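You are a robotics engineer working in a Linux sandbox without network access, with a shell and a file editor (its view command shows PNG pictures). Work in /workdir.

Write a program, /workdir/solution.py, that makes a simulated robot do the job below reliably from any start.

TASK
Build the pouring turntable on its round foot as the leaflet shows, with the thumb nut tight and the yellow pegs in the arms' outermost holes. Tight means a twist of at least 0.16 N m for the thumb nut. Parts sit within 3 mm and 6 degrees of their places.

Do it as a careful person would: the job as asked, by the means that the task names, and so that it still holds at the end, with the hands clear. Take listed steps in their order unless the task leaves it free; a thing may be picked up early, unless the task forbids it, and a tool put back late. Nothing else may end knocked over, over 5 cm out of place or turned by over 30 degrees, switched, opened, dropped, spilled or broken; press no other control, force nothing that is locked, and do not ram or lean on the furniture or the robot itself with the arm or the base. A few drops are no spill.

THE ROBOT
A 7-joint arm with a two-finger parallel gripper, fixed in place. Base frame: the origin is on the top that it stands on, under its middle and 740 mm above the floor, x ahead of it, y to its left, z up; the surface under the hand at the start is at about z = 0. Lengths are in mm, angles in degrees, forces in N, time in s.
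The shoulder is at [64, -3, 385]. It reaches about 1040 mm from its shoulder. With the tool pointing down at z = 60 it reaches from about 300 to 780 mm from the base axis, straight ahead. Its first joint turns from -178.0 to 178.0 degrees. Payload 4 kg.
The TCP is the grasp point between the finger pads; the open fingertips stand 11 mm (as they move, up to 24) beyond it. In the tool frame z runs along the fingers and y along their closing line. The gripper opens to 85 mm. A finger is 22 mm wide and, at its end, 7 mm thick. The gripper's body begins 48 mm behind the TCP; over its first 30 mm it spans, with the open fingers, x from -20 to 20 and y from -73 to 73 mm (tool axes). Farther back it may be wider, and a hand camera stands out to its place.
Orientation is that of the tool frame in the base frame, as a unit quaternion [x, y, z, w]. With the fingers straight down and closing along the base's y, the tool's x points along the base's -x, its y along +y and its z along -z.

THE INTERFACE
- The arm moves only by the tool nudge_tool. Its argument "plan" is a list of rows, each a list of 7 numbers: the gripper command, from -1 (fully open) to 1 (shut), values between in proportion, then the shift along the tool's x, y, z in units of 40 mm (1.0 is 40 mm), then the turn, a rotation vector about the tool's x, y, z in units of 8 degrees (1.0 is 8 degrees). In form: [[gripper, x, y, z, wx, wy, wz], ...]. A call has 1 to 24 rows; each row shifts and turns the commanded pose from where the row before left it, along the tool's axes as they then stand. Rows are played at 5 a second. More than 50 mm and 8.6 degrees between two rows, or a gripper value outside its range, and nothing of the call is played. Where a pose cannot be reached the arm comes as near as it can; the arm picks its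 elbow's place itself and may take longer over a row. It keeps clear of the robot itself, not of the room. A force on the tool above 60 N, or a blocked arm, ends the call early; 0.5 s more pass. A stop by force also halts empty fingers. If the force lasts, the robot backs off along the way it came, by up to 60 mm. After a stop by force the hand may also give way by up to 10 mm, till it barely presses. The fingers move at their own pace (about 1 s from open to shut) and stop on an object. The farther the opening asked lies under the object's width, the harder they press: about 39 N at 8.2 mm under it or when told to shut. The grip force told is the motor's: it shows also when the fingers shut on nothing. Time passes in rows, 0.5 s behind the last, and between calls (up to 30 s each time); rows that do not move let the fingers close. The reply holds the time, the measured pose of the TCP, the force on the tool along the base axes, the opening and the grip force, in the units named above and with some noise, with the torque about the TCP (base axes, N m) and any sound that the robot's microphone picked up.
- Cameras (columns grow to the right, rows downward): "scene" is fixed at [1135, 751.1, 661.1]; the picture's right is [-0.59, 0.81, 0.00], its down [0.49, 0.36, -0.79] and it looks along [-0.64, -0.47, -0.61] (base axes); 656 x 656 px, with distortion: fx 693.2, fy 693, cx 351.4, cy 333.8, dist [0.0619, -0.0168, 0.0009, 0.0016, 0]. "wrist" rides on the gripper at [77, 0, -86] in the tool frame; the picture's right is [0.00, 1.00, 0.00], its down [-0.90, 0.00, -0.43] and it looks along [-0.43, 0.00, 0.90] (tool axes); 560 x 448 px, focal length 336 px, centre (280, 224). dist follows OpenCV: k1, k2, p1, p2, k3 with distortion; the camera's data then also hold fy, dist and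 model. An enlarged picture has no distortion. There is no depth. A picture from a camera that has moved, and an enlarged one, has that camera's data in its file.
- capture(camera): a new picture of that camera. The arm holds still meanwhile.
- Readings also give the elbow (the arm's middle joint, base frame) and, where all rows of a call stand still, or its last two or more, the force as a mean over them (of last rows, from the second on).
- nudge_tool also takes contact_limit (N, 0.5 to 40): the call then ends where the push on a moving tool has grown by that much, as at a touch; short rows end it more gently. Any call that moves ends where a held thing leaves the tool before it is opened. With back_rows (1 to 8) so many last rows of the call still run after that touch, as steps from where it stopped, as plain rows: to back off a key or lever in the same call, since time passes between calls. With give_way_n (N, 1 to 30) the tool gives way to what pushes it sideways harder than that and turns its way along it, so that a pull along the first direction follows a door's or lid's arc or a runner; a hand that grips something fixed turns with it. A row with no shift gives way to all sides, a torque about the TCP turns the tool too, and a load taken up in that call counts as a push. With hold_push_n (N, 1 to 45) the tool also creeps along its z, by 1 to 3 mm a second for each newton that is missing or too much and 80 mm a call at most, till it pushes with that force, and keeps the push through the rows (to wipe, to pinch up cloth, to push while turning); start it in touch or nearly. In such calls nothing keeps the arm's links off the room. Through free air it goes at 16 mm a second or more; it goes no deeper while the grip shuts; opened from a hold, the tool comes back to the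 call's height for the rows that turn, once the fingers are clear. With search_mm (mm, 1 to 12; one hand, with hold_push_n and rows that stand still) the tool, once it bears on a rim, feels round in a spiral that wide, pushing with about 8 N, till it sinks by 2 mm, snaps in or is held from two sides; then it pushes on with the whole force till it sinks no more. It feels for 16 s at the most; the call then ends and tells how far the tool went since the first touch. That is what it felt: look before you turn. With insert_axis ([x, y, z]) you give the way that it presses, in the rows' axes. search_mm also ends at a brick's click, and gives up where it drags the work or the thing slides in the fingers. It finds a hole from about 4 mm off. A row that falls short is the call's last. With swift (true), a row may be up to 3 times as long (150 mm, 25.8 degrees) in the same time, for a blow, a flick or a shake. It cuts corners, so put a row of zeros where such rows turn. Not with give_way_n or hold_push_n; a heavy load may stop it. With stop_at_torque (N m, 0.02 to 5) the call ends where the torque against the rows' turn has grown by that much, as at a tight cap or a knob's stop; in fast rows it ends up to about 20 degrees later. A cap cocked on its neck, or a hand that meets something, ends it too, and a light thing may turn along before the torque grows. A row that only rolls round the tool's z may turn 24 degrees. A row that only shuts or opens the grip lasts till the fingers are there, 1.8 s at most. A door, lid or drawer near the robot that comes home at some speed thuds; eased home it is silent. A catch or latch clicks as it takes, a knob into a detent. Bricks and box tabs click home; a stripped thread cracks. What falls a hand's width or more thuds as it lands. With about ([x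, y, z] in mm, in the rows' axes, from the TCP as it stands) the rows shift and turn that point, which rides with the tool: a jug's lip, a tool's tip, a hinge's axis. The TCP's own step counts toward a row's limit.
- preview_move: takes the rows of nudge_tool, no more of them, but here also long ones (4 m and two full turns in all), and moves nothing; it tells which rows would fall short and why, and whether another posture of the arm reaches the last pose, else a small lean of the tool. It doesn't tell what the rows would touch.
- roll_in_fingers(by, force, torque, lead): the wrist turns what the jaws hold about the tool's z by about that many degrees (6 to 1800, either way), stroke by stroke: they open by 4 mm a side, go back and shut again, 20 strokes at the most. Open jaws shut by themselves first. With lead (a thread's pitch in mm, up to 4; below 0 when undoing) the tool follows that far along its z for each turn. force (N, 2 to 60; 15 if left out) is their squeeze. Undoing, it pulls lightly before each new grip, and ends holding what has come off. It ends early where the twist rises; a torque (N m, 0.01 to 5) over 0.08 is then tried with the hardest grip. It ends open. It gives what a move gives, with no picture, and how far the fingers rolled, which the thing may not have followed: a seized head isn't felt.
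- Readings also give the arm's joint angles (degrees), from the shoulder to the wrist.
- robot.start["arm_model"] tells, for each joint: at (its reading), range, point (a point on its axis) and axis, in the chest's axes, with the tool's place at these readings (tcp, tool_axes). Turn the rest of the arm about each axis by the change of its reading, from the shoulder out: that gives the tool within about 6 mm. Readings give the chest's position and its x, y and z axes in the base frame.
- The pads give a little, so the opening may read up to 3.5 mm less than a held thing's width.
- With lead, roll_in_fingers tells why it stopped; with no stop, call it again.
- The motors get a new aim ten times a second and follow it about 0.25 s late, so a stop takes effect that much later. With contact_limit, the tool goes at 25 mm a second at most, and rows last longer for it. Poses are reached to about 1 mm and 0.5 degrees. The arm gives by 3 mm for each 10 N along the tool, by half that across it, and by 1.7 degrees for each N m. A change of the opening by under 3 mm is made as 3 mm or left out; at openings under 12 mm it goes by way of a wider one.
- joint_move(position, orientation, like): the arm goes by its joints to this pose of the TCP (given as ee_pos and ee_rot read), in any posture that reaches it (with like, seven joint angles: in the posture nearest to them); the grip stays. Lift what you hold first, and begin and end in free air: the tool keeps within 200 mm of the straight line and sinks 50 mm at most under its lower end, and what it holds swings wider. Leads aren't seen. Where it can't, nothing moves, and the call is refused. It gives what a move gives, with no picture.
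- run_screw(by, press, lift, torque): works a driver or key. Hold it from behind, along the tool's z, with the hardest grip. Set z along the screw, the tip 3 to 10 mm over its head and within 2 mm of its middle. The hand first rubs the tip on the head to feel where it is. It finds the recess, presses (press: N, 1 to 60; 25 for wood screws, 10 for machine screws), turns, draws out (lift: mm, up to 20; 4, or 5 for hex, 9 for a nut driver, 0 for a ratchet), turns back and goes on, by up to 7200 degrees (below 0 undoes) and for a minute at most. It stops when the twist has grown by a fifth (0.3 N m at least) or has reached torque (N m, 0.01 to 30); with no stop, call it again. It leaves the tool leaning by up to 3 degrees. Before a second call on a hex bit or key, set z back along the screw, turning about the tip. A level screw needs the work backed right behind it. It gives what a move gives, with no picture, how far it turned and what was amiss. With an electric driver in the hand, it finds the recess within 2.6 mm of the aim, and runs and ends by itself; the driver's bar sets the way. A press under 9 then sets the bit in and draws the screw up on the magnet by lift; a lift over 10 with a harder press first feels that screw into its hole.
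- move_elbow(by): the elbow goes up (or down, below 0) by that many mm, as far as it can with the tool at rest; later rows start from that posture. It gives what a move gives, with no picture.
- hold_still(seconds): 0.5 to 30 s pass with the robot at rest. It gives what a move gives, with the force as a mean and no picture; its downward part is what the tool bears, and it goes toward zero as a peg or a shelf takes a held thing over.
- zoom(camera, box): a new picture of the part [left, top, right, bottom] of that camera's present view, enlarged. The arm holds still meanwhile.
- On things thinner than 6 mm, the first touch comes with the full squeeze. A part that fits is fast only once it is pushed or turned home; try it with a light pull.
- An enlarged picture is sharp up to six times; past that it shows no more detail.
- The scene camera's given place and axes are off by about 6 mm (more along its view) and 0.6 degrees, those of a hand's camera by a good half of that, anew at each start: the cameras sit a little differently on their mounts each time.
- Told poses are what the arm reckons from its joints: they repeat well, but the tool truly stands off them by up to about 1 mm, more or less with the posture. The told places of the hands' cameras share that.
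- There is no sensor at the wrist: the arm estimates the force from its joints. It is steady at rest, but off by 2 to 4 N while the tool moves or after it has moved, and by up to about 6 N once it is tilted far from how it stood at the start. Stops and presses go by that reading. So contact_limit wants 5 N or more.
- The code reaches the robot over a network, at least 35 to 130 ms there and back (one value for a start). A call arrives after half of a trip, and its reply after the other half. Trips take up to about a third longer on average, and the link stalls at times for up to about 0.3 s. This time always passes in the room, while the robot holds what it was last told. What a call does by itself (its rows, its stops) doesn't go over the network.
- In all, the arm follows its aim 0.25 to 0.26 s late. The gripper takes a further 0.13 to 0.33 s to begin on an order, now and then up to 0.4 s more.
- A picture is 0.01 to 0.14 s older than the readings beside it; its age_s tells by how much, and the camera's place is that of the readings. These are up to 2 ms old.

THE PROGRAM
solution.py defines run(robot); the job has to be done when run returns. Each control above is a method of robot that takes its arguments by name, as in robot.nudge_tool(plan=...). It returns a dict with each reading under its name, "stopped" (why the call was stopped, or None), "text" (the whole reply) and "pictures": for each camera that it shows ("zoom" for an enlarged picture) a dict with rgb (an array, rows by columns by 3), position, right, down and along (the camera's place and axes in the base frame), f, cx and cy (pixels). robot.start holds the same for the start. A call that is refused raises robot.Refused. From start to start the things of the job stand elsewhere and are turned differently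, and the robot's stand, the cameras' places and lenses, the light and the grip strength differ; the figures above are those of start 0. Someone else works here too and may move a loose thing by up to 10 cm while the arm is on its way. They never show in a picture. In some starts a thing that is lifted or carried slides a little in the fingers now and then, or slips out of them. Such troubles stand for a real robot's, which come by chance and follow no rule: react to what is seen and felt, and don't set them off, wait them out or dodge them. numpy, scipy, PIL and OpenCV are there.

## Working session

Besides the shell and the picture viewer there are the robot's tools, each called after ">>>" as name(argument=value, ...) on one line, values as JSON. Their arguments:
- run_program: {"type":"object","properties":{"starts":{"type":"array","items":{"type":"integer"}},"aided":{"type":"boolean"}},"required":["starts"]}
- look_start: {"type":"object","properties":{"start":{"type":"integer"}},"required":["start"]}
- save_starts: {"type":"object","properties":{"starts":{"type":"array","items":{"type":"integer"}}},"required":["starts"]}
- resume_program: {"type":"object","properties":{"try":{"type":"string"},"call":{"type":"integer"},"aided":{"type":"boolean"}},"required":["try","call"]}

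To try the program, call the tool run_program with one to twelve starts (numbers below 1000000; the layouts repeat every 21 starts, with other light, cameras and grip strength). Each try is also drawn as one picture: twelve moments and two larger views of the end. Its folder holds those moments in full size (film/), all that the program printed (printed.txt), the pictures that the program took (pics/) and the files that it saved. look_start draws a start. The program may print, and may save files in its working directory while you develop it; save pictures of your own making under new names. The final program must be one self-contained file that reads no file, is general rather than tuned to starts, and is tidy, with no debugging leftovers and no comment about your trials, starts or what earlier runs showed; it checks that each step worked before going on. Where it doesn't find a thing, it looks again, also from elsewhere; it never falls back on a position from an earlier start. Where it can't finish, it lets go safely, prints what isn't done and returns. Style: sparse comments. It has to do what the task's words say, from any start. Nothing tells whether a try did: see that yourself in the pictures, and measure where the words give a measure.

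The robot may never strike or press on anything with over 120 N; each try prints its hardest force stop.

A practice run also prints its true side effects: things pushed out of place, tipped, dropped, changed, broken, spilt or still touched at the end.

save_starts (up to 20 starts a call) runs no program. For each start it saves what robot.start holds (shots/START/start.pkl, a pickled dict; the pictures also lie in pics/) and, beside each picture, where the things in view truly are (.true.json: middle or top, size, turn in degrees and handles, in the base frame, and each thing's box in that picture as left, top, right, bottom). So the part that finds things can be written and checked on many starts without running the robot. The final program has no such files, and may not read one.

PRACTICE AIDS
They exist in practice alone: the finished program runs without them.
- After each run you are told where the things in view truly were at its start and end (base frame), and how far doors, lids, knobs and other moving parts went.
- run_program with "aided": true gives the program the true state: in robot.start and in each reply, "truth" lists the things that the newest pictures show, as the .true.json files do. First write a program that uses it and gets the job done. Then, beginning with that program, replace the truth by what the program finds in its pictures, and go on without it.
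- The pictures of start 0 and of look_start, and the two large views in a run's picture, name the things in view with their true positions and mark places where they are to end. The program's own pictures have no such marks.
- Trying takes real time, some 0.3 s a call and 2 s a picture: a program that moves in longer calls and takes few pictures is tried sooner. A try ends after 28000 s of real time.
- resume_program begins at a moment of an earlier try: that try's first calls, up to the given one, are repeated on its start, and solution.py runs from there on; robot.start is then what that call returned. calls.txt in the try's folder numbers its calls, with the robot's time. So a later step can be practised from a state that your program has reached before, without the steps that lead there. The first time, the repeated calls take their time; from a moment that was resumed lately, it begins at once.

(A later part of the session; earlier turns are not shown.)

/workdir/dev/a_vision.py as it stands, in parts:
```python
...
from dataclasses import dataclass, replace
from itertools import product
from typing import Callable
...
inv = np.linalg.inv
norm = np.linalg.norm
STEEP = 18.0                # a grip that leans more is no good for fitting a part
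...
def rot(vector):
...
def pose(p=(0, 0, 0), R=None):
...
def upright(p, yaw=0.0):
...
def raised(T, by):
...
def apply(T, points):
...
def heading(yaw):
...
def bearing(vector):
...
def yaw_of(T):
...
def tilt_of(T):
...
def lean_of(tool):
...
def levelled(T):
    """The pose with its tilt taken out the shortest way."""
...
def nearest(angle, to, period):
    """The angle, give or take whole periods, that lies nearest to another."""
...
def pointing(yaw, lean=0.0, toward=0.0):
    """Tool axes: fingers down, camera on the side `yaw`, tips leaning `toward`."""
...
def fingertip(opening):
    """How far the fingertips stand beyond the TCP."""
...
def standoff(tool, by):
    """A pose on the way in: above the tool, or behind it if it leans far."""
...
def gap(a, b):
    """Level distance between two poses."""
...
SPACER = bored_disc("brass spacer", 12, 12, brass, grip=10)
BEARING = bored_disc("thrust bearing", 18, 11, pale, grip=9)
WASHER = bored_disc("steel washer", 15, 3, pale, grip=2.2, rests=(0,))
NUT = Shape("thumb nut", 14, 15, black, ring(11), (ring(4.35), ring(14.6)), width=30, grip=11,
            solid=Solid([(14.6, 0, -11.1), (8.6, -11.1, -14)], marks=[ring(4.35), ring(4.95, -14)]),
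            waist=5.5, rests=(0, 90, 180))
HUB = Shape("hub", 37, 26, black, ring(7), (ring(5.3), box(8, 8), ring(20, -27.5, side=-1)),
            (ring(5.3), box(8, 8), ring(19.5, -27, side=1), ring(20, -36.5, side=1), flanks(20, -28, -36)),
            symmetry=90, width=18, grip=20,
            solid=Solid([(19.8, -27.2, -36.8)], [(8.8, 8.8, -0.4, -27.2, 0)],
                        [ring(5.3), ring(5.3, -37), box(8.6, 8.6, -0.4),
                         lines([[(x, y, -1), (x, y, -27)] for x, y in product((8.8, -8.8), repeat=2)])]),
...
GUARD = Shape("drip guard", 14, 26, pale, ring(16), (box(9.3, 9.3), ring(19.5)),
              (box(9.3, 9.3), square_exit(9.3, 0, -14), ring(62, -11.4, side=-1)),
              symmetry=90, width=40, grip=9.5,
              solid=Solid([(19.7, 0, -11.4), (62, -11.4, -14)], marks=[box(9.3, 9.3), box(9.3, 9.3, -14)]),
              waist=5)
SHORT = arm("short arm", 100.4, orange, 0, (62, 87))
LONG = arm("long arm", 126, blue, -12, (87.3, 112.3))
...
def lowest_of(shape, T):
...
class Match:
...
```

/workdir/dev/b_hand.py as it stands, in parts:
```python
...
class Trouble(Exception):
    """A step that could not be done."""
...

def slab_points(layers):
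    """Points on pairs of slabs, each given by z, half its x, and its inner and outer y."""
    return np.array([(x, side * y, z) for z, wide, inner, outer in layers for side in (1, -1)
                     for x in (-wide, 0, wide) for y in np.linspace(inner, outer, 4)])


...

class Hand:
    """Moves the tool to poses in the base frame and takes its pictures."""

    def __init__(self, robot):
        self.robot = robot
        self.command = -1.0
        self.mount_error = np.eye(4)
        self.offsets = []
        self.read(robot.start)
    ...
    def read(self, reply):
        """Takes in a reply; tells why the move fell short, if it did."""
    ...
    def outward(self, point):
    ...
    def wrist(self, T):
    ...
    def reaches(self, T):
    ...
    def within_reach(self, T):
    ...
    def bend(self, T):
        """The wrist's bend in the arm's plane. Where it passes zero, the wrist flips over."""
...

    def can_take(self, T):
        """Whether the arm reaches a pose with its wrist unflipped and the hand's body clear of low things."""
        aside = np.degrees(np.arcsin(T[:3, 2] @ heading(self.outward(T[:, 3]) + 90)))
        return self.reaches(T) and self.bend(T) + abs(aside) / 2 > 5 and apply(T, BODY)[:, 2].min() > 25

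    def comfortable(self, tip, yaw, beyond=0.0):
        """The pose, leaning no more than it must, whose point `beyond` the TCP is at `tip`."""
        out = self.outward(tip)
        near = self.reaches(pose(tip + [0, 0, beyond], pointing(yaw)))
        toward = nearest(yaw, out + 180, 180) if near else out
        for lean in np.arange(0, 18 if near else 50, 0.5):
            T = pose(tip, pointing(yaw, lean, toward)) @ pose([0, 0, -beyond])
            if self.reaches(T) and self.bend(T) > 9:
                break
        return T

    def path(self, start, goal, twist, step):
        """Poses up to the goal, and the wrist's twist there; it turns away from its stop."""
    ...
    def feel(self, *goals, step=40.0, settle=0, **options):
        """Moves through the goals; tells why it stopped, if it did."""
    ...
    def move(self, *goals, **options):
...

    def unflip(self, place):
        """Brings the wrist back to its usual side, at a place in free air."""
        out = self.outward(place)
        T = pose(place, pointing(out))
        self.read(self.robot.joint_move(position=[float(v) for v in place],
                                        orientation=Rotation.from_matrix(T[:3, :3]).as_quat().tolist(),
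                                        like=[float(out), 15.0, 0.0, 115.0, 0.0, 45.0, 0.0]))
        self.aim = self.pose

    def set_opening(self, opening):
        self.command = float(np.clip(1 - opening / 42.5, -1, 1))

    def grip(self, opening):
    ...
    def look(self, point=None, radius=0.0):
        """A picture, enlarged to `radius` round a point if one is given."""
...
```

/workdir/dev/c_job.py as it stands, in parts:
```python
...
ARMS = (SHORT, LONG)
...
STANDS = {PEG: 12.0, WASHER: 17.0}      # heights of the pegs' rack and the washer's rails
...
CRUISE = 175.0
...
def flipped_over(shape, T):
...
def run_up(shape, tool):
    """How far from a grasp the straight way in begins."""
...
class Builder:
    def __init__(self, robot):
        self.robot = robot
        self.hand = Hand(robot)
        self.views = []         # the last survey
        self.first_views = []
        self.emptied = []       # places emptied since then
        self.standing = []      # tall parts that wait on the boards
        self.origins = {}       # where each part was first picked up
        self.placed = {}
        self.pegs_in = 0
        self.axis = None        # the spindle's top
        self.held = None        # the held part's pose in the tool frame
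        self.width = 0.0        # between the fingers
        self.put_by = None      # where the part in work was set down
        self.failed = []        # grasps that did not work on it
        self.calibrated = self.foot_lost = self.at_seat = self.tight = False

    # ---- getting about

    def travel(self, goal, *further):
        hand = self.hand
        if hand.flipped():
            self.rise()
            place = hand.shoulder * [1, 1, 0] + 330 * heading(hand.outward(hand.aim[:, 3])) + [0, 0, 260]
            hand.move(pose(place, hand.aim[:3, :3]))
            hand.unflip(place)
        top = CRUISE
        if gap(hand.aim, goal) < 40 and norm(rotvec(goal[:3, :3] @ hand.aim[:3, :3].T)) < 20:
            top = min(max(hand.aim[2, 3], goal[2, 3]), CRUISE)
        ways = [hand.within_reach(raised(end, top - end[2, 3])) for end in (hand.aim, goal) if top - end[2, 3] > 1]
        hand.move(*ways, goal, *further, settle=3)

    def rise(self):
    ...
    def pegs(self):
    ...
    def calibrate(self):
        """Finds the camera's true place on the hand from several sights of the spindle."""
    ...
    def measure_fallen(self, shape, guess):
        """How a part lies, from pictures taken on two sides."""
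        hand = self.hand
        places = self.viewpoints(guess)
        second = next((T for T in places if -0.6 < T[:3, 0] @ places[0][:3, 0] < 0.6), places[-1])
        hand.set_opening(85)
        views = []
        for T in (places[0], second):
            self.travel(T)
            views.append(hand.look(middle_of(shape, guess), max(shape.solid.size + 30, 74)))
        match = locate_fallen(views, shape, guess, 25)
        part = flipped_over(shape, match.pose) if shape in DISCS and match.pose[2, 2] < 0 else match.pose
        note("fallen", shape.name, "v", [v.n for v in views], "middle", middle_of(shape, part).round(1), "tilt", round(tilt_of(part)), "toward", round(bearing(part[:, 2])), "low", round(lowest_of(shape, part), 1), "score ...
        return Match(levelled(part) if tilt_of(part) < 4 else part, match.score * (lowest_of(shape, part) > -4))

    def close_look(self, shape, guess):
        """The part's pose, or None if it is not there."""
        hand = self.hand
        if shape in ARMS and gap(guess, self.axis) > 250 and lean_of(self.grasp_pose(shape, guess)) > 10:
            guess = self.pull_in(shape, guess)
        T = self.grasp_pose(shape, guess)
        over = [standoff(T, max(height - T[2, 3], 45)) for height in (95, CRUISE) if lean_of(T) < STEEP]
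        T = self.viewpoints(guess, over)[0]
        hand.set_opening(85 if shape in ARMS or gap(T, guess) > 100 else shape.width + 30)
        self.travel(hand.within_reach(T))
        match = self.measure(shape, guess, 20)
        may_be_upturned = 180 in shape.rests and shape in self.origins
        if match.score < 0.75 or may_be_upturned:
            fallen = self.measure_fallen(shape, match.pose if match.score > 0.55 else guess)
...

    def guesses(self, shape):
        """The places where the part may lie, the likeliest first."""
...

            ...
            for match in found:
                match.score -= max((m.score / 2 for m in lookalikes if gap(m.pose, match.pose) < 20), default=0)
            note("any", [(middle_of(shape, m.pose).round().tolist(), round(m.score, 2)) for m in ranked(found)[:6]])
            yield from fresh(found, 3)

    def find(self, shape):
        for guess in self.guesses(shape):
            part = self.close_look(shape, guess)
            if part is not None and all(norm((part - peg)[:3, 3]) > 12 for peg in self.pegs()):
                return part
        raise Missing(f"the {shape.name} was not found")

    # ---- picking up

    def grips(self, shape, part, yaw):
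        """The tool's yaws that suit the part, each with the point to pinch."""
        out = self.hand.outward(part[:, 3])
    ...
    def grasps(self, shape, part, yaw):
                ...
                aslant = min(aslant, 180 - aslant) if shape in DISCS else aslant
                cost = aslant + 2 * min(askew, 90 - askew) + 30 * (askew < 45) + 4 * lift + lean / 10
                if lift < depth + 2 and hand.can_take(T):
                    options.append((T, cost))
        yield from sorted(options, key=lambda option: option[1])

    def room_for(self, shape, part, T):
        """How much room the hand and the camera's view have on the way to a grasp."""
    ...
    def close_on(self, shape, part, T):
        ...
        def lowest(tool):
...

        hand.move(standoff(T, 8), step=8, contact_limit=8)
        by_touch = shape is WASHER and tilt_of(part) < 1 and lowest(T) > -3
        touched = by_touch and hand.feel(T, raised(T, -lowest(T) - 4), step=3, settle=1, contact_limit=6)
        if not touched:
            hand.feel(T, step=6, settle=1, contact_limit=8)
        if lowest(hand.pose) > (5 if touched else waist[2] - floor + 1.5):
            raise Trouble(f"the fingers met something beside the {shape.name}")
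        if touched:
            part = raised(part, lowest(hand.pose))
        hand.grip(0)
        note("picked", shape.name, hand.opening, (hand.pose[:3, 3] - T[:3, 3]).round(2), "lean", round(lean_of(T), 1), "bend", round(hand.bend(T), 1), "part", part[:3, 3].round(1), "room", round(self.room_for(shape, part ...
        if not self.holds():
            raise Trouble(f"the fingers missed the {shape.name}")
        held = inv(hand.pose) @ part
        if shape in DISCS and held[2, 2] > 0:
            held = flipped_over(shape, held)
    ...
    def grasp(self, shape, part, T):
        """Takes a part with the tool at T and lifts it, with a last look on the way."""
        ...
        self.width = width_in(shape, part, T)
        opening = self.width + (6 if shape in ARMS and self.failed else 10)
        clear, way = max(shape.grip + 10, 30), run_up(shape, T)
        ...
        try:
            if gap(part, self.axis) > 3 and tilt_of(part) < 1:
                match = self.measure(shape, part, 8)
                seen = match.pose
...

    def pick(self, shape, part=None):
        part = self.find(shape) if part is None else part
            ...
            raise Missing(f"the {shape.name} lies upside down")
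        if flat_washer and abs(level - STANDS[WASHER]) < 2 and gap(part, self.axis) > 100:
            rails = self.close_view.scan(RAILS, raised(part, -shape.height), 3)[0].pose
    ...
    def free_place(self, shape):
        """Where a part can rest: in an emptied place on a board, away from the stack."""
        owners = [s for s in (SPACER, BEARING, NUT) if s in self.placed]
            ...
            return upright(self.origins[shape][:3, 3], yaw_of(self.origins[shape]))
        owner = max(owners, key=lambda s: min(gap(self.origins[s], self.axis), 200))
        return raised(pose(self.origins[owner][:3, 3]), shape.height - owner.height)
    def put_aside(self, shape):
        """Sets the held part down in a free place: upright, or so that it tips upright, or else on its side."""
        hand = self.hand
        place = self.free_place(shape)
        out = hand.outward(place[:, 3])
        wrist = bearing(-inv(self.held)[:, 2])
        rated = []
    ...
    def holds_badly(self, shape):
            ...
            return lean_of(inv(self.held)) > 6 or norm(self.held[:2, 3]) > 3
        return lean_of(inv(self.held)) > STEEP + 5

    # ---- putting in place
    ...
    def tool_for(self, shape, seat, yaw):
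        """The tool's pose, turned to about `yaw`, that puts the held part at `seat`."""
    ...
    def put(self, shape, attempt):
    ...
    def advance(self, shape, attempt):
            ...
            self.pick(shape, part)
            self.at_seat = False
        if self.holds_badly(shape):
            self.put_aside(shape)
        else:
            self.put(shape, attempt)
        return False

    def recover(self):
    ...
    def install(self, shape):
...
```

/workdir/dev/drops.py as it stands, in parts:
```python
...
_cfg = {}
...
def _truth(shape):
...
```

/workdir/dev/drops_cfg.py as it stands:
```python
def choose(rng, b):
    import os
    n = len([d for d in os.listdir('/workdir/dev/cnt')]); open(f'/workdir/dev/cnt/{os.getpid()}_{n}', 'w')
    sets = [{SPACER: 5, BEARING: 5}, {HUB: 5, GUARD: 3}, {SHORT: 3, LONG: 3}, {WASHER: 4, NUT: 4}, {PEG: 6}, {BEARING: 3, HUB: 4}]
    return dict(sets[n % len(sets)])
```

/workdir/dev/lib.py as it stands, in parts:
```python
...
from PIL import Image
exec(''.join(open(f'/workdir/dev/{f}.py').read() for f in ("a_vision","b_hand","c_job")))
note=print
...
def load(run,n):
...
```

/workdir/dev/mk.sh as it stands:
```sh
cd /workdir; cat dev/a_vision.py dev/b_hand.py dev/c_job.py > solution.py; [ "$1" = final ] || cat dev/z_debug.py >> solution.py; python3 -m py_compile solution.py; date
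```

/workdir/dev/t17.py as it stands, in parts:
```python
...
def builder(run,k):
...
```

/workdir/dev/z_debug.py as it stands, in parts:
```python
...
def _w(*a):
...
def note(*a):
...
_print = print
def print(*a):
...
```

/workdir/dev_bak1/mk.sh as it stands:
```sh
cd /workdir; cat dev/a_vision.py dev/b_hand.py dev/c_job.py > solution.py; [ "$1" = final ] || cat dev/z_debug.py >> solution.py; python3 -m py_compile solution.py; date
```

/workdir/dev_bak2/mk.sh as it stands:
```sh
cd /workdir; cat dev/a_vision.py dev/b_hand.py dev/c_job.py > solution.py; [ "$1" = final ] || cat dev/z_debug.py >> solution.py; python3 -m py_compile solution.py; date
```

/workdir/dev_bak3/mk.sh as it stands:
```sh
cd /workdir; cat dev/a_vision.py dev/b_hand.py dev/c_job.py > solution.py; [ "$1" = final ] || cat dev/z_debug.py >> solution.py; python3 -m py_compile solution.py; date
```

```bash
cd /workdir; cat > dev/m2.py <<'E'
import sys, pickle, glob, numpy as np
from PIL import Image
ims=[]
for r in sys.argv[1:]:
    d=glob.glob(f'runs/{r}')[0]
    ims.append(np.hstack([pickle.load(open(f'{d}/v00{i}.pkl','rb'))['picture']['rgb'] for i in (1,2)]))
Image.fromarray(np.vstack(ims)).save('dev/m.png')
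E
ls runs | grep -E '^(019|020)' | head -20; python3 dev/m2.py 020_start19 020_start18 020_start17 2>&1 | tail -1
```

```text
019_start10
019_start11
019_start12
019_start13
019_start14
019_start16
020_start17
020_start18
020_start19
020_start21
020_start22
020_start23
020_start24
020_start25
020_start26
020_start27
020_start28
020_start29
```

View /workdir/dev/m.png

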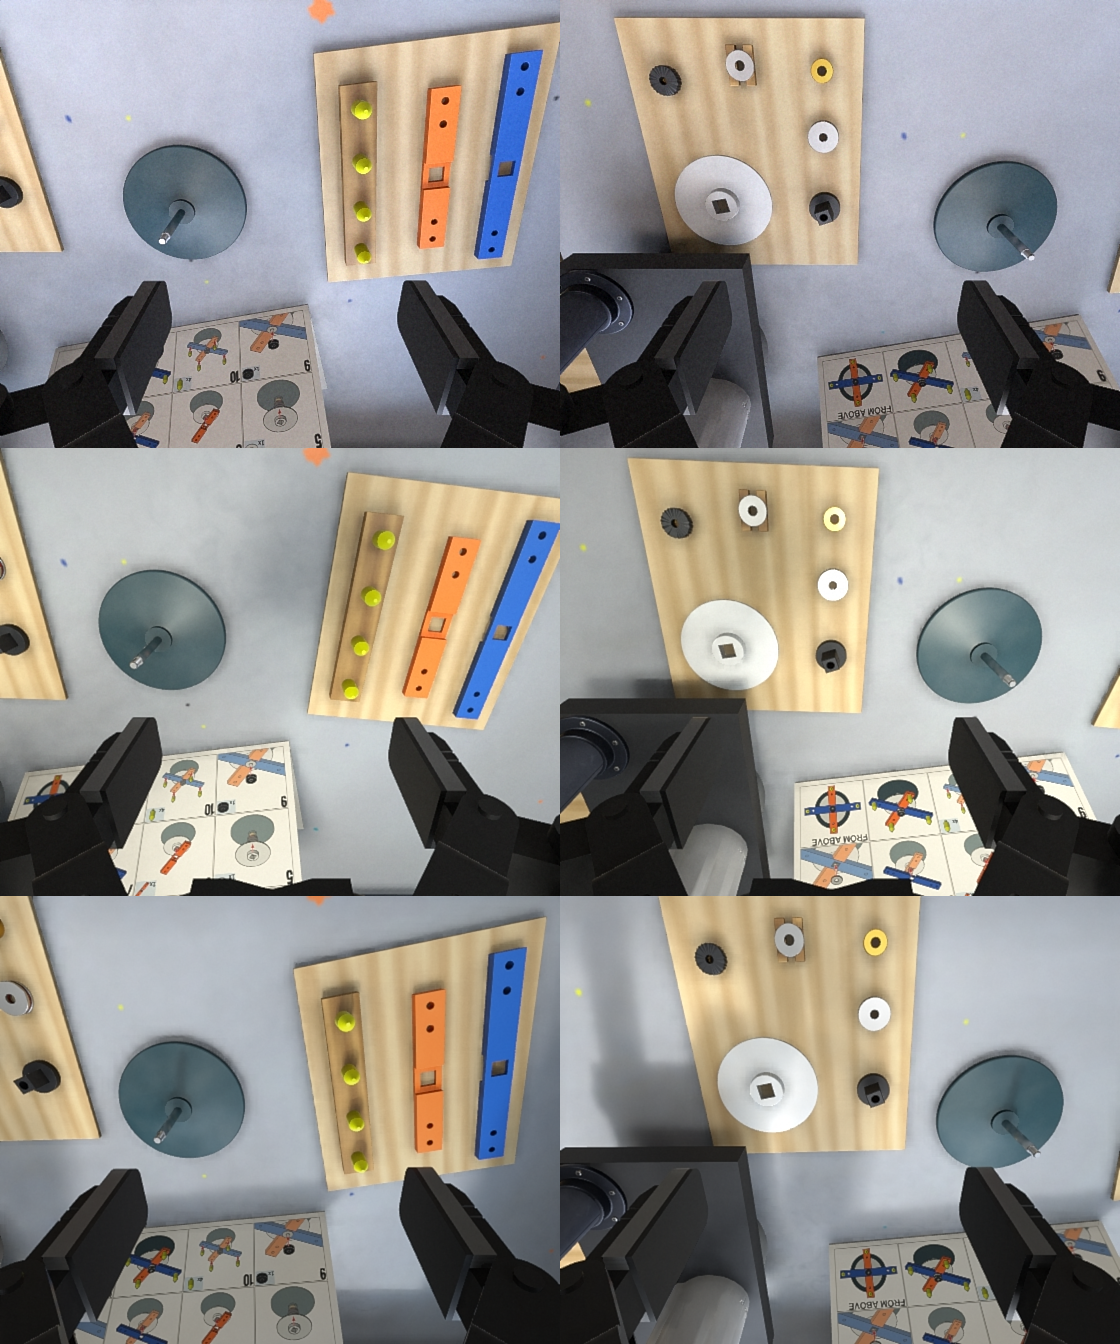

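```bash
cd /workdir; cat > dev/t20.py <<'E'
exec(open('/workdir/dev/t17.py').read().split('if __name__')[0])
b=builder('023_start0',0); h=b.hand
print(h.shoulder,h.upper_arm,h.forearm,h.length)
for p in ([275.2,6.2,174.2],[251.9,102.3,175.5],[300,0,60],[190,400,325],[130,380,325]):
    T=pose(p,pointing(0)); print(p,norm(h.wrist(T)),h.bend(T))
for d in sorted(glob.glob('runs/020_*'))+sorted(glob.glob('runs/019_*')):
    f=d+'/state_11.pkl'
    if os.path.exists(f):
        dd,hh,t=pickle.load(open(f,'rb'))
        print(d,dd['axis'][:2,3].round(),hh['shoulder'].round(),{k[:7]:(int(v[0,3]),int(v[1,3]))+((int(yaw_of(v)),) if 'arm' in k else ()) for k,v in dd['origins'].items()})
E
python3 dev/t20.py
```

```text
[ 60.1  -0.1 384.7] 420.77228996215996 314.45427330535676 309.50016155084637
[275.2, 6.2, 174.2] 236.87281816851353 16.1895568490507
[251.9, 102.3, 175.5] 239.44335949682522 16.811747972612835
[300, 0, 60] 240.38106225091937 -11.374718141468254
[190, 400, 325] 489.2383271073812 62.295064539822334
[130, 380, 325] 460.17620615458696 60.36802200139965
runs/020_start17 [434. 223.] [ 60.   0. 385.] {'brass s': (266, 423), 'thrust ': (268, 352), 'hub': (270, 263), 'drip gu': (139, 265), 'short a': (739, 256, -79), 'long ar': (745, 257, -78), 'steel w': (179, 426), 'thumb n': (97, 409), 'peg': (661, 151)}
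runs/020_start18 [413. 253.] [ 60.   0. 385.] {'brass s': (227, 407), 'thrust ': (224, 337), 'hub': (221, 247), 'drip gu': (92, 257), 'short a': (756, 269, 83), 'long ar': (745, 271, 84), 'steel w': (140, 415), 'thumb n': (57, 403), 'peg': (651, 189)}
runs/020_start21 [437. 210.] [ 60.   0. 385.] {'brass s': (272, 384), 'thrust ': (261, 315), 'hub': (248, 226), 'drip gu': (121, 251), 'short a': (774, 272, -74), 'long ar': (760, 267, -73), 'steel w': (187, 402), 'thumb n': (103, 400), 'peg': (690, 218)}
runs/020_start22 [451. 271.] [ 60.  -0. 385.] {'brass s': (197, 422), 'thrust ': (200, 351), 'hub': (203, 262), 'drip gu': (73, 261), 'short a': (701, 308, -88), 'long ar': (756, 254, -87), 'steel w': (110, 423), 'thumb n': (28, 404), 'peg': (646, 222)}
runs/020_start23 [410. 261.] [ 60.   0. 385.] {'brass s': (229, 405), 'thrust ': (220, 335), 'hub': (209, 246), 'drip gu': (81, 267), 'short a': (748, 250, -83), 'long ar': (752, 249, -81), 'steel w': (143, 420), 'thumb n': (59, 415), 'peg': (657, 209)}
runs/020_start24 [478. 217.] [ 60.   0. 385.] {'brass s': (260, 387), 'thrust ': (249, 318), 'hub': (234, 230), 'drip gu': (107, 254), 'short a': (752, 315, -76), 'long ar': (759, 318, -84), 'steel w': (174, 405), 'thumb n': (90, 403), 'peg': (688, 223)}
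runs/020_start25 [401. 225.] [ 60.   0. 385.] {'brass s': (225, 415), 'thrust ': (225, 344), 'hub': (226, 255), 'drip gu': (96, 259), 'short a': (746, 257, 85), 'long ar': (759, 282, 85), 'steel w': (139, 419), 'thumb n': (56, 404), 'peg': (660, 355)}
runs/020_start26 [424. 251.] [ 60.  -0. 385.] {'brass s': (221, 405), 'thrust ': (213, 336), 'hub': (203, 246), 'drip gu': (74, 267), 'short a': (743, 288, -86), 'long ar': (742, 288, -87), 'steel w': (136, 420), 'thumb n': (51, 415), 'peg': (653, 193)}
runs/020_start27 [468. 261.] [ 60.   0. 385.] {'brass s': (255, 428), 'thrust ': (275, 328), 'hub': (263, 239), 'drip gu': (134, 262), 'short a': (783, 283, -88), 'long ar': (765, 282, -87), 'steel w': (200, 415), 'thumb n': (115, 411), 'peg': (691, 190)}
runs/020_start28 [420. 227.] [ 60.  -0. 385.] {'brass s': (243, 424), 'thrust ': (239, 354), 'hub': (235, 264), 'drip gu': (105, 276), 'short a': (764, 260, 82), 'long ar': (756, 263, 81), 'steel w': (157, 433), 'thumb n': (73, 423), 'peg': (659, 182)}
runs/020_start29 [426. 190.] [ 60.  -0. 385.] {'brass s': (229, 407), 'thrust ': (126, 360), 'hub': (213, 248), 'drip gu': (84, 267), 'short a': (732, 308, 79), 'long ar': (741, 307, 79), 'steel w': (143, 421), 'thumb n': (60, 415), 'peg': (622, 236)}
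runs/019_start10 [469. 254.] [ 60.  -0. 385.] {'brass s': (236, 394), 'thrust ': (225, 325), 'hub': (199, 315), 'drip gu': (84, 260), 'short a': (777, 255, -90), 'long ar': (763, 255, -90), 'steel w': (150, 412), 'thumb n': (66, 410), 'peg': (682, 164)}
runs/019_start11 [406. 224.] [ 60.  -0. 385.] {'brass s': (226, 408), 'thrust ': (223, 339), 'hub': (219, 249), 'drip gu': (90, 259), 'short a': (751, 321, -85), 'long ar': (735, 324, -84), 'steel w': (140, 417), 'thumb n': (56, 406), 'peg': (663, 224)}
runs/019_start12 [436. 264.] [ 60.   0. 385.] {'brass s': (242, 385), 'thrust ': (231, 316), 'hub': (218, 227), 'drip gu': (90, 251), 'short a': (745, 306, 85), 'long ar': (740, 309, 84), 'steel w': (157, 403), 'thumb n': (73, 401), 'peg': (643, 224)}
runs/019_start13 [477. 206.] [ 60.   0. 385.] {'brass s': (241, 399), 'thrust ': (230, 329), 'hub': (217, 240), 'drip gu': (89, 264), 'short a': (780, 252, -85), 'long ar': (765, 249, -83), 'steel w': (156, 416), 'thumb n': (72, 414), 'peg': (688, 214)}
runs/019_start14 [413. 252.] [ 60.  -0. 385.] {'brass s': (237, 415), 'thrust ': (238, 345), 'hub': (238, 255), 'drip gu': (108, 260), 'short a': (759, 255, 86), 'long ar': (755, 254, 87), 'steel w': (150, 420), 'thumb n': (68, 405), 'peg': (658, 171)}
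runs/019_start16 [447. 201.] [ 60.   0. 385.] {'brass s': (245, 377), 'thrust ': (229, 309), 'hub': (191, 319), 'drip gu': (83, 257), 'short a': (752, 269, -82), 'long ar': (747, 268, -82), 'steel w': (162, 402), 'thumb n': (78, 407), 'peg': (670, 167)}
```

```bash
cd /workdir; rm -rf dev_bak4; mkdir dev_bak4; cp dev/a_vision.py dev/b_hand.py dev/c_job.py dev/z_debug.py dev_bak4/
cat > dev/ed.py <<'E'
import sys
def sub(f, old, new):
    p=f'/workdir/dev/{f}.py'; s=open(p).read()
    assert s.count(old)==1, (f, s.count(old), old[:80])
    open(p,'w').write(s.replace(old,new))
def between(f, a, b, new):
    p=f'/workdir/dev/{f}.py'; s=open(p).read()
    assert s.count(a)==1, (f, s.count(a), a[:80])
    i=s.index(a); j=s.index(b,i+len(a))
    open(p,'w').write(s[:i]+new+s[j:])
E
cat > /tmp/e1.py <<'E'
exec(open('/workdir/dev/ed.py').read())
between('b_hand','def slab_points','class Hand:','''def slab_points(*layers):
    """Points that fill two mirrored slabs; a layer gives z and the limits of x and of y."""
    def spaced(low, high):
        return np.linspace(low, high, int(np.max(np.abs(np.subtract(high, low))) / 8) + 2)

    sections = np.vstack([spaced(a, b) for a, b in zip(layers, layers[1:])])
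    return np.array([(x, side * y, z) for z, x0, x1, y0, y1 in sections
                     for x, y, side in product(spaced(x0, x1), spaced(y0, y1), (1, -1))])


# The gripper's body, the wrist and the camera, in the tool frame.
BODY = np.vstack([slab_points((-48, -20, 20, 4, 72), (-62, -20, 20, 4, 72), (-78, -38, 38, 4, 60),
                              (-100, -45, 45, 4, 45), (-150, -45, 45, 4, 45)),
                  slab_points((-75, 55, 100, 4, 45), (-105, 55, 100, 4, 45))])


@cache
def finger_points(opening):
    tip, half = fingertip(opening), opening / 2
    return slab_points(*[(tip - back, -wide, wide, half, half + thick) for back, wide, thick
                         in ((0, 11, 8), (12, 11, 9), (24, 11, 14), (36, 13, 24), (tip + 36, 18, 55 - half / 1.5))])


def hand_points(opening):
    return np.vstack([finger_points(opening), BODY])


''')
sub('a_vision','from itertools import product','from functools import cache\nfrom itertools import product')
between('b_hand','    def can_take','    def comfortable','''    def can_take(self, T):
        """Whether the arm reaches a pose with its wrist unflipped and the hand's body clear of low things."""
        aside = np.degrees(np.arcsin(T[:3, 2] @ heading(self.outward(T[:, 3]) + 90)))
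        return (self.reaches(T) and norm(self.wrist(T)) > FOLDED and 5 - abs(aside) / 2 < self.bend(T) < 105
                and apply(T, BODY)[:, 2].min() > 25)

''')
sub('b_hand','# The gripper\'s body, the wrist','FOLDED = 255.0              # the wrist comes no nearer to the shoulder\n# The gripper\'s body, the wrist')

sub('c_job','''            place = hand.shoulder * [1, 1, 0] + 330 * heading(hand.outward(hand.aim[:, 3])) + [0, 0, 260]
            hand.move(pose(place, hand.aim[:3, :3]))
            hand.unflip(place)
''','''            hand.unflip()
''')
between('b_hand','    def unflip','    def set_opening','''    def unflip(self):
        """Brings the wrist back to its usual side, in free air."""
        out = self.outward(self.aim[:, 3])
        place = self.shoulder * [1, 1, 0] + 330 * heading(out) + [0, 0, 260]
        self.feel(pose(place, pointing(yaw_of(self.aim))))
        with suppress(self.robot.Refused):
            self.read(self.robot.joint_move(position=[float(v) for v in place],
                                            orientation=Rotation.from_matrix(pointing(out)).as_quat().tolist(),
                                            like=[float(out), 15.0, 0.0, 115.0, 0.0, 45.0, 0.0]))
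        self.aim = self.pose

''')

# acceptance
between('c_job','''        may_be_upturned = 180''','    def guesses','''        if match.score > 0.75 and not (180 in shape.rests and shape in self.origins):
            return match.pose
        fallen = self.measure_fallen(shape, match.pose if match.score > 0.55 else guess)
        if match.score > (0.55 if fallen.score > 0.56 or shape not in self.origins else 0.75):
            return fallen.pose if fallen.score > 0.56 and tilt_of(fallen.pose) > 1 else match.pose
        return fallen.pose if fallen.score > 0.56 else None

''')
sub('c_job','''                match.score -= max((m.score / 2 for m in lookalikes if gap(m.pose, match.pose) < 20), default=0)
''','''                match.score -= max((0.8 * m.score for m in lookalikes if gap(m.pose, match.pose) < 20), default=0)
                match.score -= 0.05 * sum(gap(T, match.pose) < 30 for T in self.failed)
''')
sub('c_job','''            part = self.close_look(shape, guess)
            if part is not None and all(norm((part - peg)[:3, 3]) > 12 for peg in self.pegs()):
                return part
''','''            try:
                part = self.close_look(shape, guess)
            except Trouble as trouble:
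                print(f"{shape.name}: {trouble}")
                self.rise()
                continue
            if part is not None and all(norm((part - peg)[:3, 3]) > 12 for peg in self.pegs()):
                return part
''')
sub('c_job','''        return Match(levelled(part) if tilt_of(part) < 4 else part, match.score * (lowest_of(shape, part) > -4))
''','''        if shape is HUB and tilt_of(part) > 60:
            part = pose(part[:3, 3], rot([0, 0, bearing(part[:, 2])]) @ rot([0, tilt_of(part), 0]))
        return Match(levelled(part) if tilt_of(part) < 4 else part, match.score * (lowest_of(shape, part) > -4))
''')
sub('c_job','''                cost = aslant + 2 * min(askew, 90 - askew) + 30 * (askew < 45) + 4 * lift + lean / 10
                if lift < depth + 2 and hand.can_take(T):
                    options.append((T, cost))
''','''                cost = aslant + 2 * min(askew, 90 - askew) + 30 * (askew < 45) + 4 * lift + lean / 10
                if lift < depth + 2 and hand.can_take(T):
                    options.append((T, cost + max(20 - hand.bend(T), 0)))
''')
between('c_job','''        hand.move(standoff(T, 8), step=8, contact_limit=8)
''','''        hand.grip(0)
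''','''        hand.move(standoff(T, 8), step=8, contact_limit=8)
        by_touch = shape is WASHER and tilt_of(part) < 1 and lowest(T) > -3
        for _ in range(2):
            if by_touch:
                hand.feel(T, raised(T, -lowest(T) - 4), step=3, settle=1, contact_limit=6)
            else:
                hand.feel(T, step=6, settle=1, contact_limit=8)
            if lowest(hand.pose) < (4 if by_touch else waist[2] - floor + 1.5):
                break
            hand.feel(standoff(T, 14), step=6, settle=1)
        else:
            raise Trouble(f"the fingers met something beside the {shape.name}")
        if by_touch:
            part = raised(part, lowest(hand.pose))
''')
between('c_job','''        opening = self.width + (6 if''','''            if gap(part, self.axis) > 3 and tilt_of(part) < 1:
''','''        opening = self.width + (6 if shape in ARMS and self.failed else 18 if shape is HUB and tilt_of(part) > 60 else 10)
        clear, way = max(shape.grip + 10, 30), run_up(shape, T)
        hand.set_opening(opening)
        try:
            if lean_of(T) > STEEP or self.room_for(shape, part, T) < 4:
                self.travel(hand.within_reach(raised(standoff(T, way), max(CRUISE - standoff(T, way)[2, 3], 0))))
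                hand.move(standoff(T, way), standoff(T, clear), step=10, settle=3, contact_limit=12)
            else:
                self.travel(standoff(T, way))
''')
sub('c_job','''            self.held = None
            self.failed.append(T)
            hand.grip(opening)
            hand.feel(standoff(T, way), step=20)
            raise
''','''            self.held = None
            self.failed.append(T)
            self.put_by = part if len(self.failed) % 3 else None
            hand.grip(opening)
            if gap(hand.aim, T) < way:
                hand.feel(standoff(T, way), step=20)
            raise
''')
E
python3 /tmp/e1.py && sh dev/mk.sh && python3 - <<'E'
exec(open('/workdir/dev/lib.py').read())
print(len(BODY),len(finger_points(40.0)),BODY.min(0),BODY.max(0),finger_points(40.).min(0),finger_points(40.).max(0))
E
```

```text
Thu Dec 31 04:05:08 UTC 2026
3784 514 [ -45.  -72. -150.] [100.  72. -48.] [-18.   -61.67 -36.  ] [18.   61.67 22.65]
```

```bash
cd /workdir; cat > /tmp/e2.py <<'E'
exec(open('/workdir/dev/ed.py').read())
sub('c_job','''            if lean_of(T) > STEEP or self.room_for(shape, part, T) < 4:
''','''            if way > clear or self.room_for(shape, part, T) < 4:
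''')
sub('c_job','''            if gap(part, self.axis) > 3 and tilt_of(part) < 1:
''','''            if gap(part, self.axis) > 3 and tilt_of(part) < 1 and not self.upturned:
''')
sub('c_job','''        self.calibrated = self.foot_lost = self.at_seat = self.tight = False
''','''        self.upturned = False   # the arm in work lies upside down
        self.calibrated = self.foot_lost = self.at_seat = self.tight = False
''')
between('c_job','''    def pick(self''','''        if flat_washer and abs(level - STANDS''','''    def turn_over(self, shape, part):
        """Lifts an arm by its near end, swings it past upright and lays it down on its other face."""
        hand = self.hand
        yaw = nearest(yaw_of(part), 0, 180)
        length = 2 * shape.radius - 28
        near = apply(part, (24 - shape.radius) * heading(yaw - yaw_of(part)) - [0, 0, 2.5])
        far = near + length * heading(yaw)

        def tool(pivot, camera, lean):
            return pose(pivot, pointing(camera, lean, yaw)) @ pose([6, 0, 7 - fingertip(shape.width)])

        arc = [tool(far + rot(angle * heading(yaw - 90)) @ [0, 0, length], yaw + 180, np.interp(angle, [45, 85], [65, 0]))
               for angle in range(25, 91, 5)]
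        self.grasp(shape, part, tool(near, yaw, 50))
        self.held, self.put_by = None, part
        hand.feel(raised(hand.aim, length + 40), raised(arc[0], 130), raised(arc[0], 25), step=25, settle=3)
        note("swung", hand.opening, hand.look().n)
        hand.feel(*arc, raised(arc[-1], -4), step=20, contact_limit=15)
        note("laid", hand.opening, (hand.pose - arc[-1])[:3, 3])
        hand.grip(shape.width + 12)
        self.rise()

    def pick(self, shape, part=None):
        part = self.find(shape) if part is None else part
        self.upturned = shape in ARMS and tilt_of(part) > 90
        if self.upturned:
            part = flipped_over(shape, part)
            if gap(part, self.free_place(shape)) < 25 and abs(nearest(yaw_of(part), 0, 180)) < 10:
                self.turn_over(shape, part)
                return
        out, level = self.hand.outward(part[:, 3]), lowest_of(shape, part)
        flat_washer = shape is WASHER and tilt_of(part) < 1
''')
between('c_job','''        """Where a part can rest''','''        owner = max''','''        """Where a part can rest: in an emptied place on a board or, an arm, behind the foot."""
        owners = [s for s in (SPACER, BEARING, NUT) if s in self.placed]
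        if shape in ARMS:
            return pose([self.axis[0, 3], self.axis[1, 3] + 170, shape.height])
        if shape is GUARD or not owners:
            return pose(self.origins[shape][:3, 3])
''')
sub('c_job','''        return lean_of(inv(self.held)) > STEEP + 5
''','''        return self.upturned or lean_of(inv(self.held)) > STEEP + 5
''')
sub('c_job','''            self.at_seat = False
        if self.holds_badly(shape):
            self.put_aside(shape)
        else:
            self.put(shape, attempt)
        return False
''','''            self.at_seat = False
        if self.held is not None and self.holds_badly(shape):
            self.put_aside(shape)
        if self.held is not None:
            self.put(shape, attempt)
        return False
''')
E
python3 /tmp/e2.py && sh dev/mk.sh
cat > dev/t21.py <<'E'
exec(open('/workdir/dev/t17.py').read().split('if __name__')[0])
b=builder('023_start0',0); h=b.hand
for ax in ((400,190),(480,190),(400,270),(480,270)):
  for shape in ARMS:
    part=pose([ax[0],ax[1]+170,12]); yaw=0
    length = 2 * shape.radius - 28
    near = apply(part, (24 - shape.radius) * heading(yaw - yaw_of(part)) - [0, 0, 2.5])
    far = near + length * heading(yaw)
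    def tool(pivot, camera, lean):
        return pose(pivot, pointing(camera, lean, yaw)) @ pose([6, 0, 7 - fingertip(shape.width)])
    arc = [tool(far + rot(angle * heading(yaw - 90)) @ [0, 0, length], yaw + 180, np.interp(angle, [45, 85], [65, 0])) for angle in range(25, 91, 5)]
    T=tool(near,0,50)
    ps=[T,standoff(T,120),raised(standoff(T,120),length+40),raised(arc[0],130)]+arc[::3]+arc[-1:]
    print(ax,shape.name,[(int(h.can_take(P)),int(norm(h.wrist(P))),int(h.bend(P))) for P in ps], apply(T,finger_points(42))[:,2].min().round(1), min(apply(P,BODY)[:,2].min() for P in arc).round())
print([P[:3,3].round() for P in ps])
E
python3 dev/t21.py
```

```text
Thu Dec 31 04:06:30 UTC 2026
(400, 190) short arm [(1, 394, -8), (1, 377, 17), (1, 393, 52), (1, 369, 1), (0, 374, -17), (1, 375, -9), (1, 367, -2), (1, 383, 5), (1, 442, 20), (1, 443, 18)] 2.0 74.0
(400, 190) long arm [(1, 394, -3), (1, 384, 22), (1, 419, 66), (1, 379, 8), (1, 368, -12), (1, 366, -2), (1, 362, 3), (1, 375, 7), (1, 427, 19), (1, 428, 16)] 2.0 74.0
(480, 190) short arm [(0, 405, -20), (1, 369, 1), (1, 385, 37), (0, 391, -13), (0, 396, -31), (0, 389, -29), (0, 385, -12), (1, 417, 6), (1, 492, 28), (1, 493, 26)] 2.0 74.0
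(480, 190) long arm [(0, 400, -17), (1, 370, 6), (1, 406, 52), (1, 402, -6), (0, 391, -26), (0, 379, -23), (1, 376, -7), (1, 406, 7), (1, 475, 26), (1, 476, 23)] 2.0 74.0
(400, 270) short arm [(1, 468, 6), (1, 454, 27), (1, 467, 57), (1, 447, 14), (1, 451, -1), (1, 453, 5), (1, 446, 11), (1, 459, 17), (1, 509, 30), (1, 510, 29)] 2.0 74.0
(400, 270) long arm [(1, 468, 10), (1, 459, 32), (1, 489, 69), (1, 456, 20), (1, 446, 2), (1, 445, 11), (1, 442, 16), (1, 453, 20), (1, 496, 29), (1, 498, 27)] 2.0 74.0
(480, 270) short arm [(1, 477, -3), (1, 448, 14), (1, 460, 44), (1, 466, 0), (1, 470, -14), (1, 464, -11), (1, 461, 2), (1, 488, 18), (1, 553, 37), (1, 554, 36)] 2.0 74.0
(480, 270) long arm [(1, 473, 0), (1, 448, 18), (1, 479, 56), (1, 474, 6), (1, 466, -10), (1, 455, -6), (1, 453, 7), (1, 478, 19), (1, 538, 35), (1, 539, 33)] 2.0 74.0
[array([365., 440.,  25.]), array([273., 440., 102.]), array([273., 440., 374.]), array([490., 440., 351.]), array([490., 440., 221.]), array([439., 440., 189.]), array([400., 440., 149.]), array([376., 440., 101.]), array([369., 440.,  46.]), array([368., 440.,  26.])]
```

```bash
cd /workdir; sed -e 's/part=pose(\[ax\[0\],ax\[1\]+170,12\]); yaw=0/yaw=int(sys.argv[1]); part=upright([ax[0],ax[1]+180,12],yaw)/; s/tool(near,0,50)/tool(near,yaw,50)/' dev/t21.py > dev/t22.py; python3 dev/t22.py -20; python3 dev/t22.py -30
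```

```text
(400, 190) short arm [(1, 508, 34), (1, 522, 54), (1, 533, 80), (1, 473, 55), (1, 477, 40), (1, 490, 47), (1, 479, 36), (1, 464, 26), (1, 477, 25), (1, 478, 24)] 2.0 74.0
(400, 190) long arm [(1, 516, 38), (1, 534, 58), (1, 560, 91), (1, 480, 61), (1, 471, 44), (1, 485, 53), (1, 480, 42), (1, 465, 30), (1, 472, 25), (1, 473, 23)] 2.0 74.0
(480, 190) short arm [(1, 520, 26), (1, 520, 46), (1, 531, 71), (1, 494, 39), (1, 497, 25), (1, 504, 33), (1, 496, 29), (1, 495, 27), (1, 525, 33), (1, 526, 31)] 2.0 74.0
(480, 190) long arm [(1, 523, 30), (1, 528, 50), (1, 554, 82), (1, 500, 44), (1, 492, 28), (1, 498, 38), (1, 494, 34), (1, 492, 30), (1, 516, 32), (1, 517, 30)] 2.0 74.0
(400, 270) short arm [(1, 585, 48), (1, 601, 67), (1, 611, 89), (1, 552, 69), (1, 555, 56), (1, 568, 62), (1, 558, 50), (1, 541, 39), (1, 546, 36), (1, 547, 34)] 2.0 74.0
(400, 270) long arm [(1, 592, 52), (1, 612, 71), (1, 635, 100), (1, 557, 73), (1, 550, 59), (1, 565, 66), (1, 559, 55), (1, 543, 42), (1, 542, 36), (1, 544, 34)] 2.0 74.0
(480, 270) short arm [(1, 595, 41), (1, 599, 59), (1, 609, 82), (1, 569, 55), (1, 573, 43), (1, 580, 50), (1, 572, 44), (1, 567, 39), (1, 588, 43), (1, 589, 41)] 2.0 74.0
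(480, 270) long arm [(1, 599, 45), (1, 607, 63), (1, 630, 92), (1, 575, 60), (1, 568, 46), (1, 575, 54), (1, 572, 48), (1, 566, 42), (1, 581, 42), (1, 583, 40)] 2.0 74.0
[array([372., 489.,  25.]), array([286., 521., 102.]), array([286., 521., 374.]), array([490., 446., 351.]), array([490., 446., 221.]), array([442., 464., 189.]), array([404., 478., 149.]), array([382., 486., 101.]), array([376., 488.,  46.]), array([375., 488.,  26.])]
(400, 190) short arm [(1, 559, 50), (1, 585, 70), (1, 595, 93), (1, 519, 75), (1, 523, 62), (1, 541, 67), (1, 528, 52), (1, 500, 36), (1, 492, 28), (1, 493, 26)] 2.0 74.0
(400, 190) long arm [(1, 570, 55), (1, 599, 74), (1, 622, 103), (1, 525, 81), (1, 517, 65), (1, 538, 72), (1, 532, 57), (1, 505, 40), (1, 491, 28), (1, 492, 26)] 2.0 74.0
(480, 190) short arm [(1, 573, 45), (1, 588, 64), (1, 597, 87), (1, 541, 65), (1, 544, 52), (1, 557, 58), (1, 546, 47), (1, 531, 37), (1, 539, 35), (1, 540, 33)] 2.0 74.0
(480, 190) long arm [(1, 580, 49), (1, 598, 68), (1, 622, 97), (1, 547, 70), (1, 539, 55), (1, 553, 63), (1, 548, 52), (1, 533, 40), (1, 535, 35), (1, 536, 33)] 2.0 74.0
(400, 270) short arm [(1, 636, 66), (1, 664, 85), (0, 673, 106), (1, 598, 89), (1, 601, 77), (1, 619, 82), (1, 607, 67), (1, 577, 49), (1, 560, 38), (1, 562, 37)] 2.0 74.0
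(400, 270) long arm [(1, 647, 70), (1, 678, 90), (0, 699, 118), (1, 602, 93), (1, 595, 80), (1, 617, 86), (1, 611, 71), (1, 582, 52), (1, 562, 39), (1, 563, 37)] 2.0 74.0
(480, 270) short arm [(1, 648, 62), (1, 667, 80), (1, 675, 101), (1, 616, 81), (1, 619, 69), (1, 633, 75), (1, 623, 62), (1, 604, 50), (1, 602, 45), (1, 604, 44)] 2.0 74.0
(480, 270) long arm [(1, 656, 66), (1, 678, 84), (0, 698, 112), (1, 621, 85), (1, 614, 72), (1, 630, 79), (1, 625, 67), (1, 606, 53), (1, 601, 45), (1, 602, 44)] 2.0 74.0
[array([381., 507.,  25.]), array([301., 553., 102.]), array([301., 553., 374.]), array([489., 445., 351.]), array([489., 445., 221.]), array([445., 470., 189.]), array([410., 490., 149.]), array([390., 502., 101.]), array([384., 506.,  46.]), array([383., 506.,  26.])]
```

```bash
cd /workdir; cat > /tmp/e3.py <<'E'
exec(open('/workdir/dev/ed.py').read())
sub('c_job','''            return pose([self.axis[0, 3], self.axis[1, 3] + 170, shape.height])
''','''            return upright([self.axis[0, 3], self.axis[1, 3] + 180, shape.height], -20)
''')
sub('c_job','''            if gap(part, self.free_place(shape)) < 25 and abs(nearest(yaw_of(part), 0, 180)) < 10:
''','''            place = self.free_place(shape)
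            if gap(part, place) < 25 and abs(part[:3, 0] @ place[:3, 0]) > 0.99:
''')
E
python3 /tmp/e3.py && sh dev/mk.sh
cat >> dev/drops.py <<'E'
def flip_test(b):
    b.calibrate()
    real_put = Builder.put
    def held(self, shape, attempt): raise _Held
    res = []
    for shape in (SHORT, LONG):
        b.pick(shape); b.put_aside(shape)
        b.upturned = True
        b.turn_over(shape, b.put_by)
        _w('* DROP', shape.name, _truth(shape)[1])
        Builder.put = held
        try: b.install(shape); ok = False
        except _Held: ok = True
        _w('* RESULT', shape.name, ok, _truth(shape)[1]); res.append((shape.name, ok))
        if not ok: break
        o = b.origins[shape]; T = b.tool_for(shape, o, b.hand.outward(o[:, 3]) + 70); T = b.hand.within_reach(raised(T, 2))
        b.travel(raised(T, 15)); b.hand.move(T, step=5); b.held = None; b.hand.grip(45); b.rise()
    _print('FLIPTEST', res)
if _cfg.get('FLIP'): drop_test = flip_test
E
echo 'FLIP=True' >> dev/drops_cfg.py
```

```text
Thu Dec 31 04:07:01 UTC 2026
```

>>> run_program(starts=[0,1], aided=true)

```text
start 0: the program crashed; ended at 268 s after 111 calls; force stops 0; side effects: none; picture: runs/024_start0/film.png
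truly, at the start (base frame, mm): turntable foot middle [437.0, 211.0, 52.0], turned 170.0 degrees; brass spacer middle [273.0, 385.0, 15.0], turned 171.0 degrees; thrust bearing middle [262.0, 316.0, 15.0], turned 171.0 degrees; turntable hub middle [248.0, 227.0, 27.0], turned -169.0 degrees; drip guard middle [121.0, 251.0, 16.0], turned -179.0 degrees; short turntable arm middle [774.0, 273.0, 15.0], turned -74.0 degrees; long turntable arm middle [851.0, 295.0, 15.0], turned -74.0 degrees; steel washer middle [188.0, 403.0, 19.0], turned 171.0 degrees; canvas peg middle [658.0, 334.0, 34.0], turned -164.0 degrees; canvas peg middle [674.0, 277.0, 34.0], turned -164.0 degrees; canvas peg middle [690.0, 219.0, 34.0], turned -164.0 degrees; canvas peg middle [707.0, 161.0, 34.0], turned -164.0 degrees; thumb nut middle [103.0, 401.0, 16.0], turned 171.0 degrees; parts board middle [174.0, 299.0, 9.0], turned 171.0 degrees
truly, at the end (base frame, mm): turntable foot middle [437.0, 211.0, 52.0], turned 170.0 degrees; brass spacer middle [273.0, 385.0, 15.0], turned 171.0 degrees; thrust bearing middle [262.0, 316.0, 15.0], turned 171.0 degrees; turntable hub middle [248.0, 227.0, 27.0], turned -169.0 degrees; drip guard middle [121.0, 251.0, 16.0], turned -179.0 degrees; short turntable arm middle [728.0, 258.0, 15.0], turned 106.0 degrees; long turntable arm middle [759.0, 267.0, 15.0], turned -74.0 degrees; steel washer middle [188.0, 403.0, 19.0], turned 171.0 degrees; canvas peg middle [657.0, 334.0, 34.0], turned -165.0 degrees; canvas peg middle [673.0, 276.0, 34.0], turned -165.0 degrees; canvas peg middle [689.0, 218.0, 34.0], turned -165.0 degrees; canvas peg middle [705.0, 161.0, 34.0], turned -165.0 degrees; thumb nut middle [103.0, 401.0, 16.0], turned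 171.0 degrees; parts board middle [763.0, 270.0, 12.0], turned -165.0 degrees
Traceback (most recent call last):
  File "solution.py", line 1751, in run
    b = Builder(robot); drop_test(b); b.rise(); return
                        ~~~~~~~~~^^^
  File "<string>", line 66, in flip_test
  File "solution.py", line 1382, in pick
    self.grasp(shape, part, T)
    ~~~~~~~~~~^^^^^^^^^^^^^^^^
  File "solution.py", line 1322, in grasp
    self.close_on(shape, part, T)
    ~~~~~~~~~~~~~^^^^^^^^^^^^^^^^
  File "solution.py", line 1286, in close_on
    raise Trouble(f"the fingers met something beside the {shape.name}")
<run_path>.Trouble: the fingers met something beside the long arm

start 1: the program crashed; ended at 294 s after 113 calls; force stops 0; side effects: sp short on the floor; picture: runs/024_start1/film.png
truly, at the start (base frame, mm): turntable foot middle [451.0, 271.0, 52.0], turned -155.0 degrees; brass spacer middle [198.0, 422.0, 15.0], turned -178.0 degrees; thrust bearing middle [200.0, 352.0, 15.0], turned -178.0 degrees; turntable hub middle [204.0, 262.0, 27.0], turned -158.0 degrees; drip guard middle [74.0, 262.0, 16.0], turned -168.0 degrees; short turntable arm middle [741.0, 255.0, 15.0], turned -89.0 degrees; long turntable arm middle [821.0, 257.0, 15.0], turned -89.0 degrees; steel washer middle [110.0, 423.0, 19.0], turned -178.0 degrees; canvas peg middle [644.0, 342.0, 34.0], turned -179.0 degrees; canvas peg middle [645.0, 282.0, 34.0], turned -179.0 degrees; canvas peg middle [647.0, 222.0, 34.0], turned -179.0 degrees; canvas peg middle [648.0, 162.0, 34.0], turned -179.0 degrees; thumb nut middle [28.0, 405.0, 16.0], turned -178.0 degrees; parts board middle [117.0, 319.0, 9.0], turned -178.0 degrees
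truly, at the end (base frame, mm): 
short arm: the short arm was not found
Traceback (most recent call last):
  File "solution.py", line 1751, in run
    b = Builder(robot); drop_test(b); b.rise(); return
                        ~~~~~~~~~^^^
  File "<string>", line 71, in flip_test
  File "solution.py", line 1745, in _install2
    return _install(self, shape)
  File "solution.py", line 1659, in install
    if self.advance(shape, attempt):
       ~~~~~~~~~~~~^^^^^^^^^^^^^^^^
  File "solution.py", line 1629, in advance
    part = self.see_placed(shape) if self.at_seat else None
           ~~~~~~~~~~~~~~~^^^^^^^
  File "solution.py", line 1591, in see_placed
    seat = self.expected_seat(shape)
  File "solution.py", line 1473, in expected_seat
    yaw = nearest(yaw_of(self.placed.get(GUARD, self.placed[HUB])), yaw, 90)
                                                ~~~~~~~~~~~^^^^^
KeyError: Shape(name='hub', height=37, radius=26, colour=<function black at 0x7f08b23df240>, face=<function ring.<locals>.outline at 0x7f08b23e1800>, outlines=(<function ring.<locals>.outline at 0x7f08b23e18a0>, <function lines.<locals>.<lambda> at 0x7f08b23e1940>, <function ring.<locals>.outline at 0x7f08b23e19e0>), edges=(<function ring.<locals>.outline at 0x7f08b23e1a80>, <function lines.<locals>.<lambda> at 0x7f08b23e1b20>, <function ring.<locals>.outline at 0x7f08b23e1bc0>, <function ring.<locals>.outline at 0x7f08b23e1c60>, <function flanks.<locals>.outline at 0x7f08b23e1d00>), symmetry=90, width=18, grip=20, solid=<<run_path>.Solid object at 0x7f08b293f100>, waist=13, rests=(0, 112))
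```

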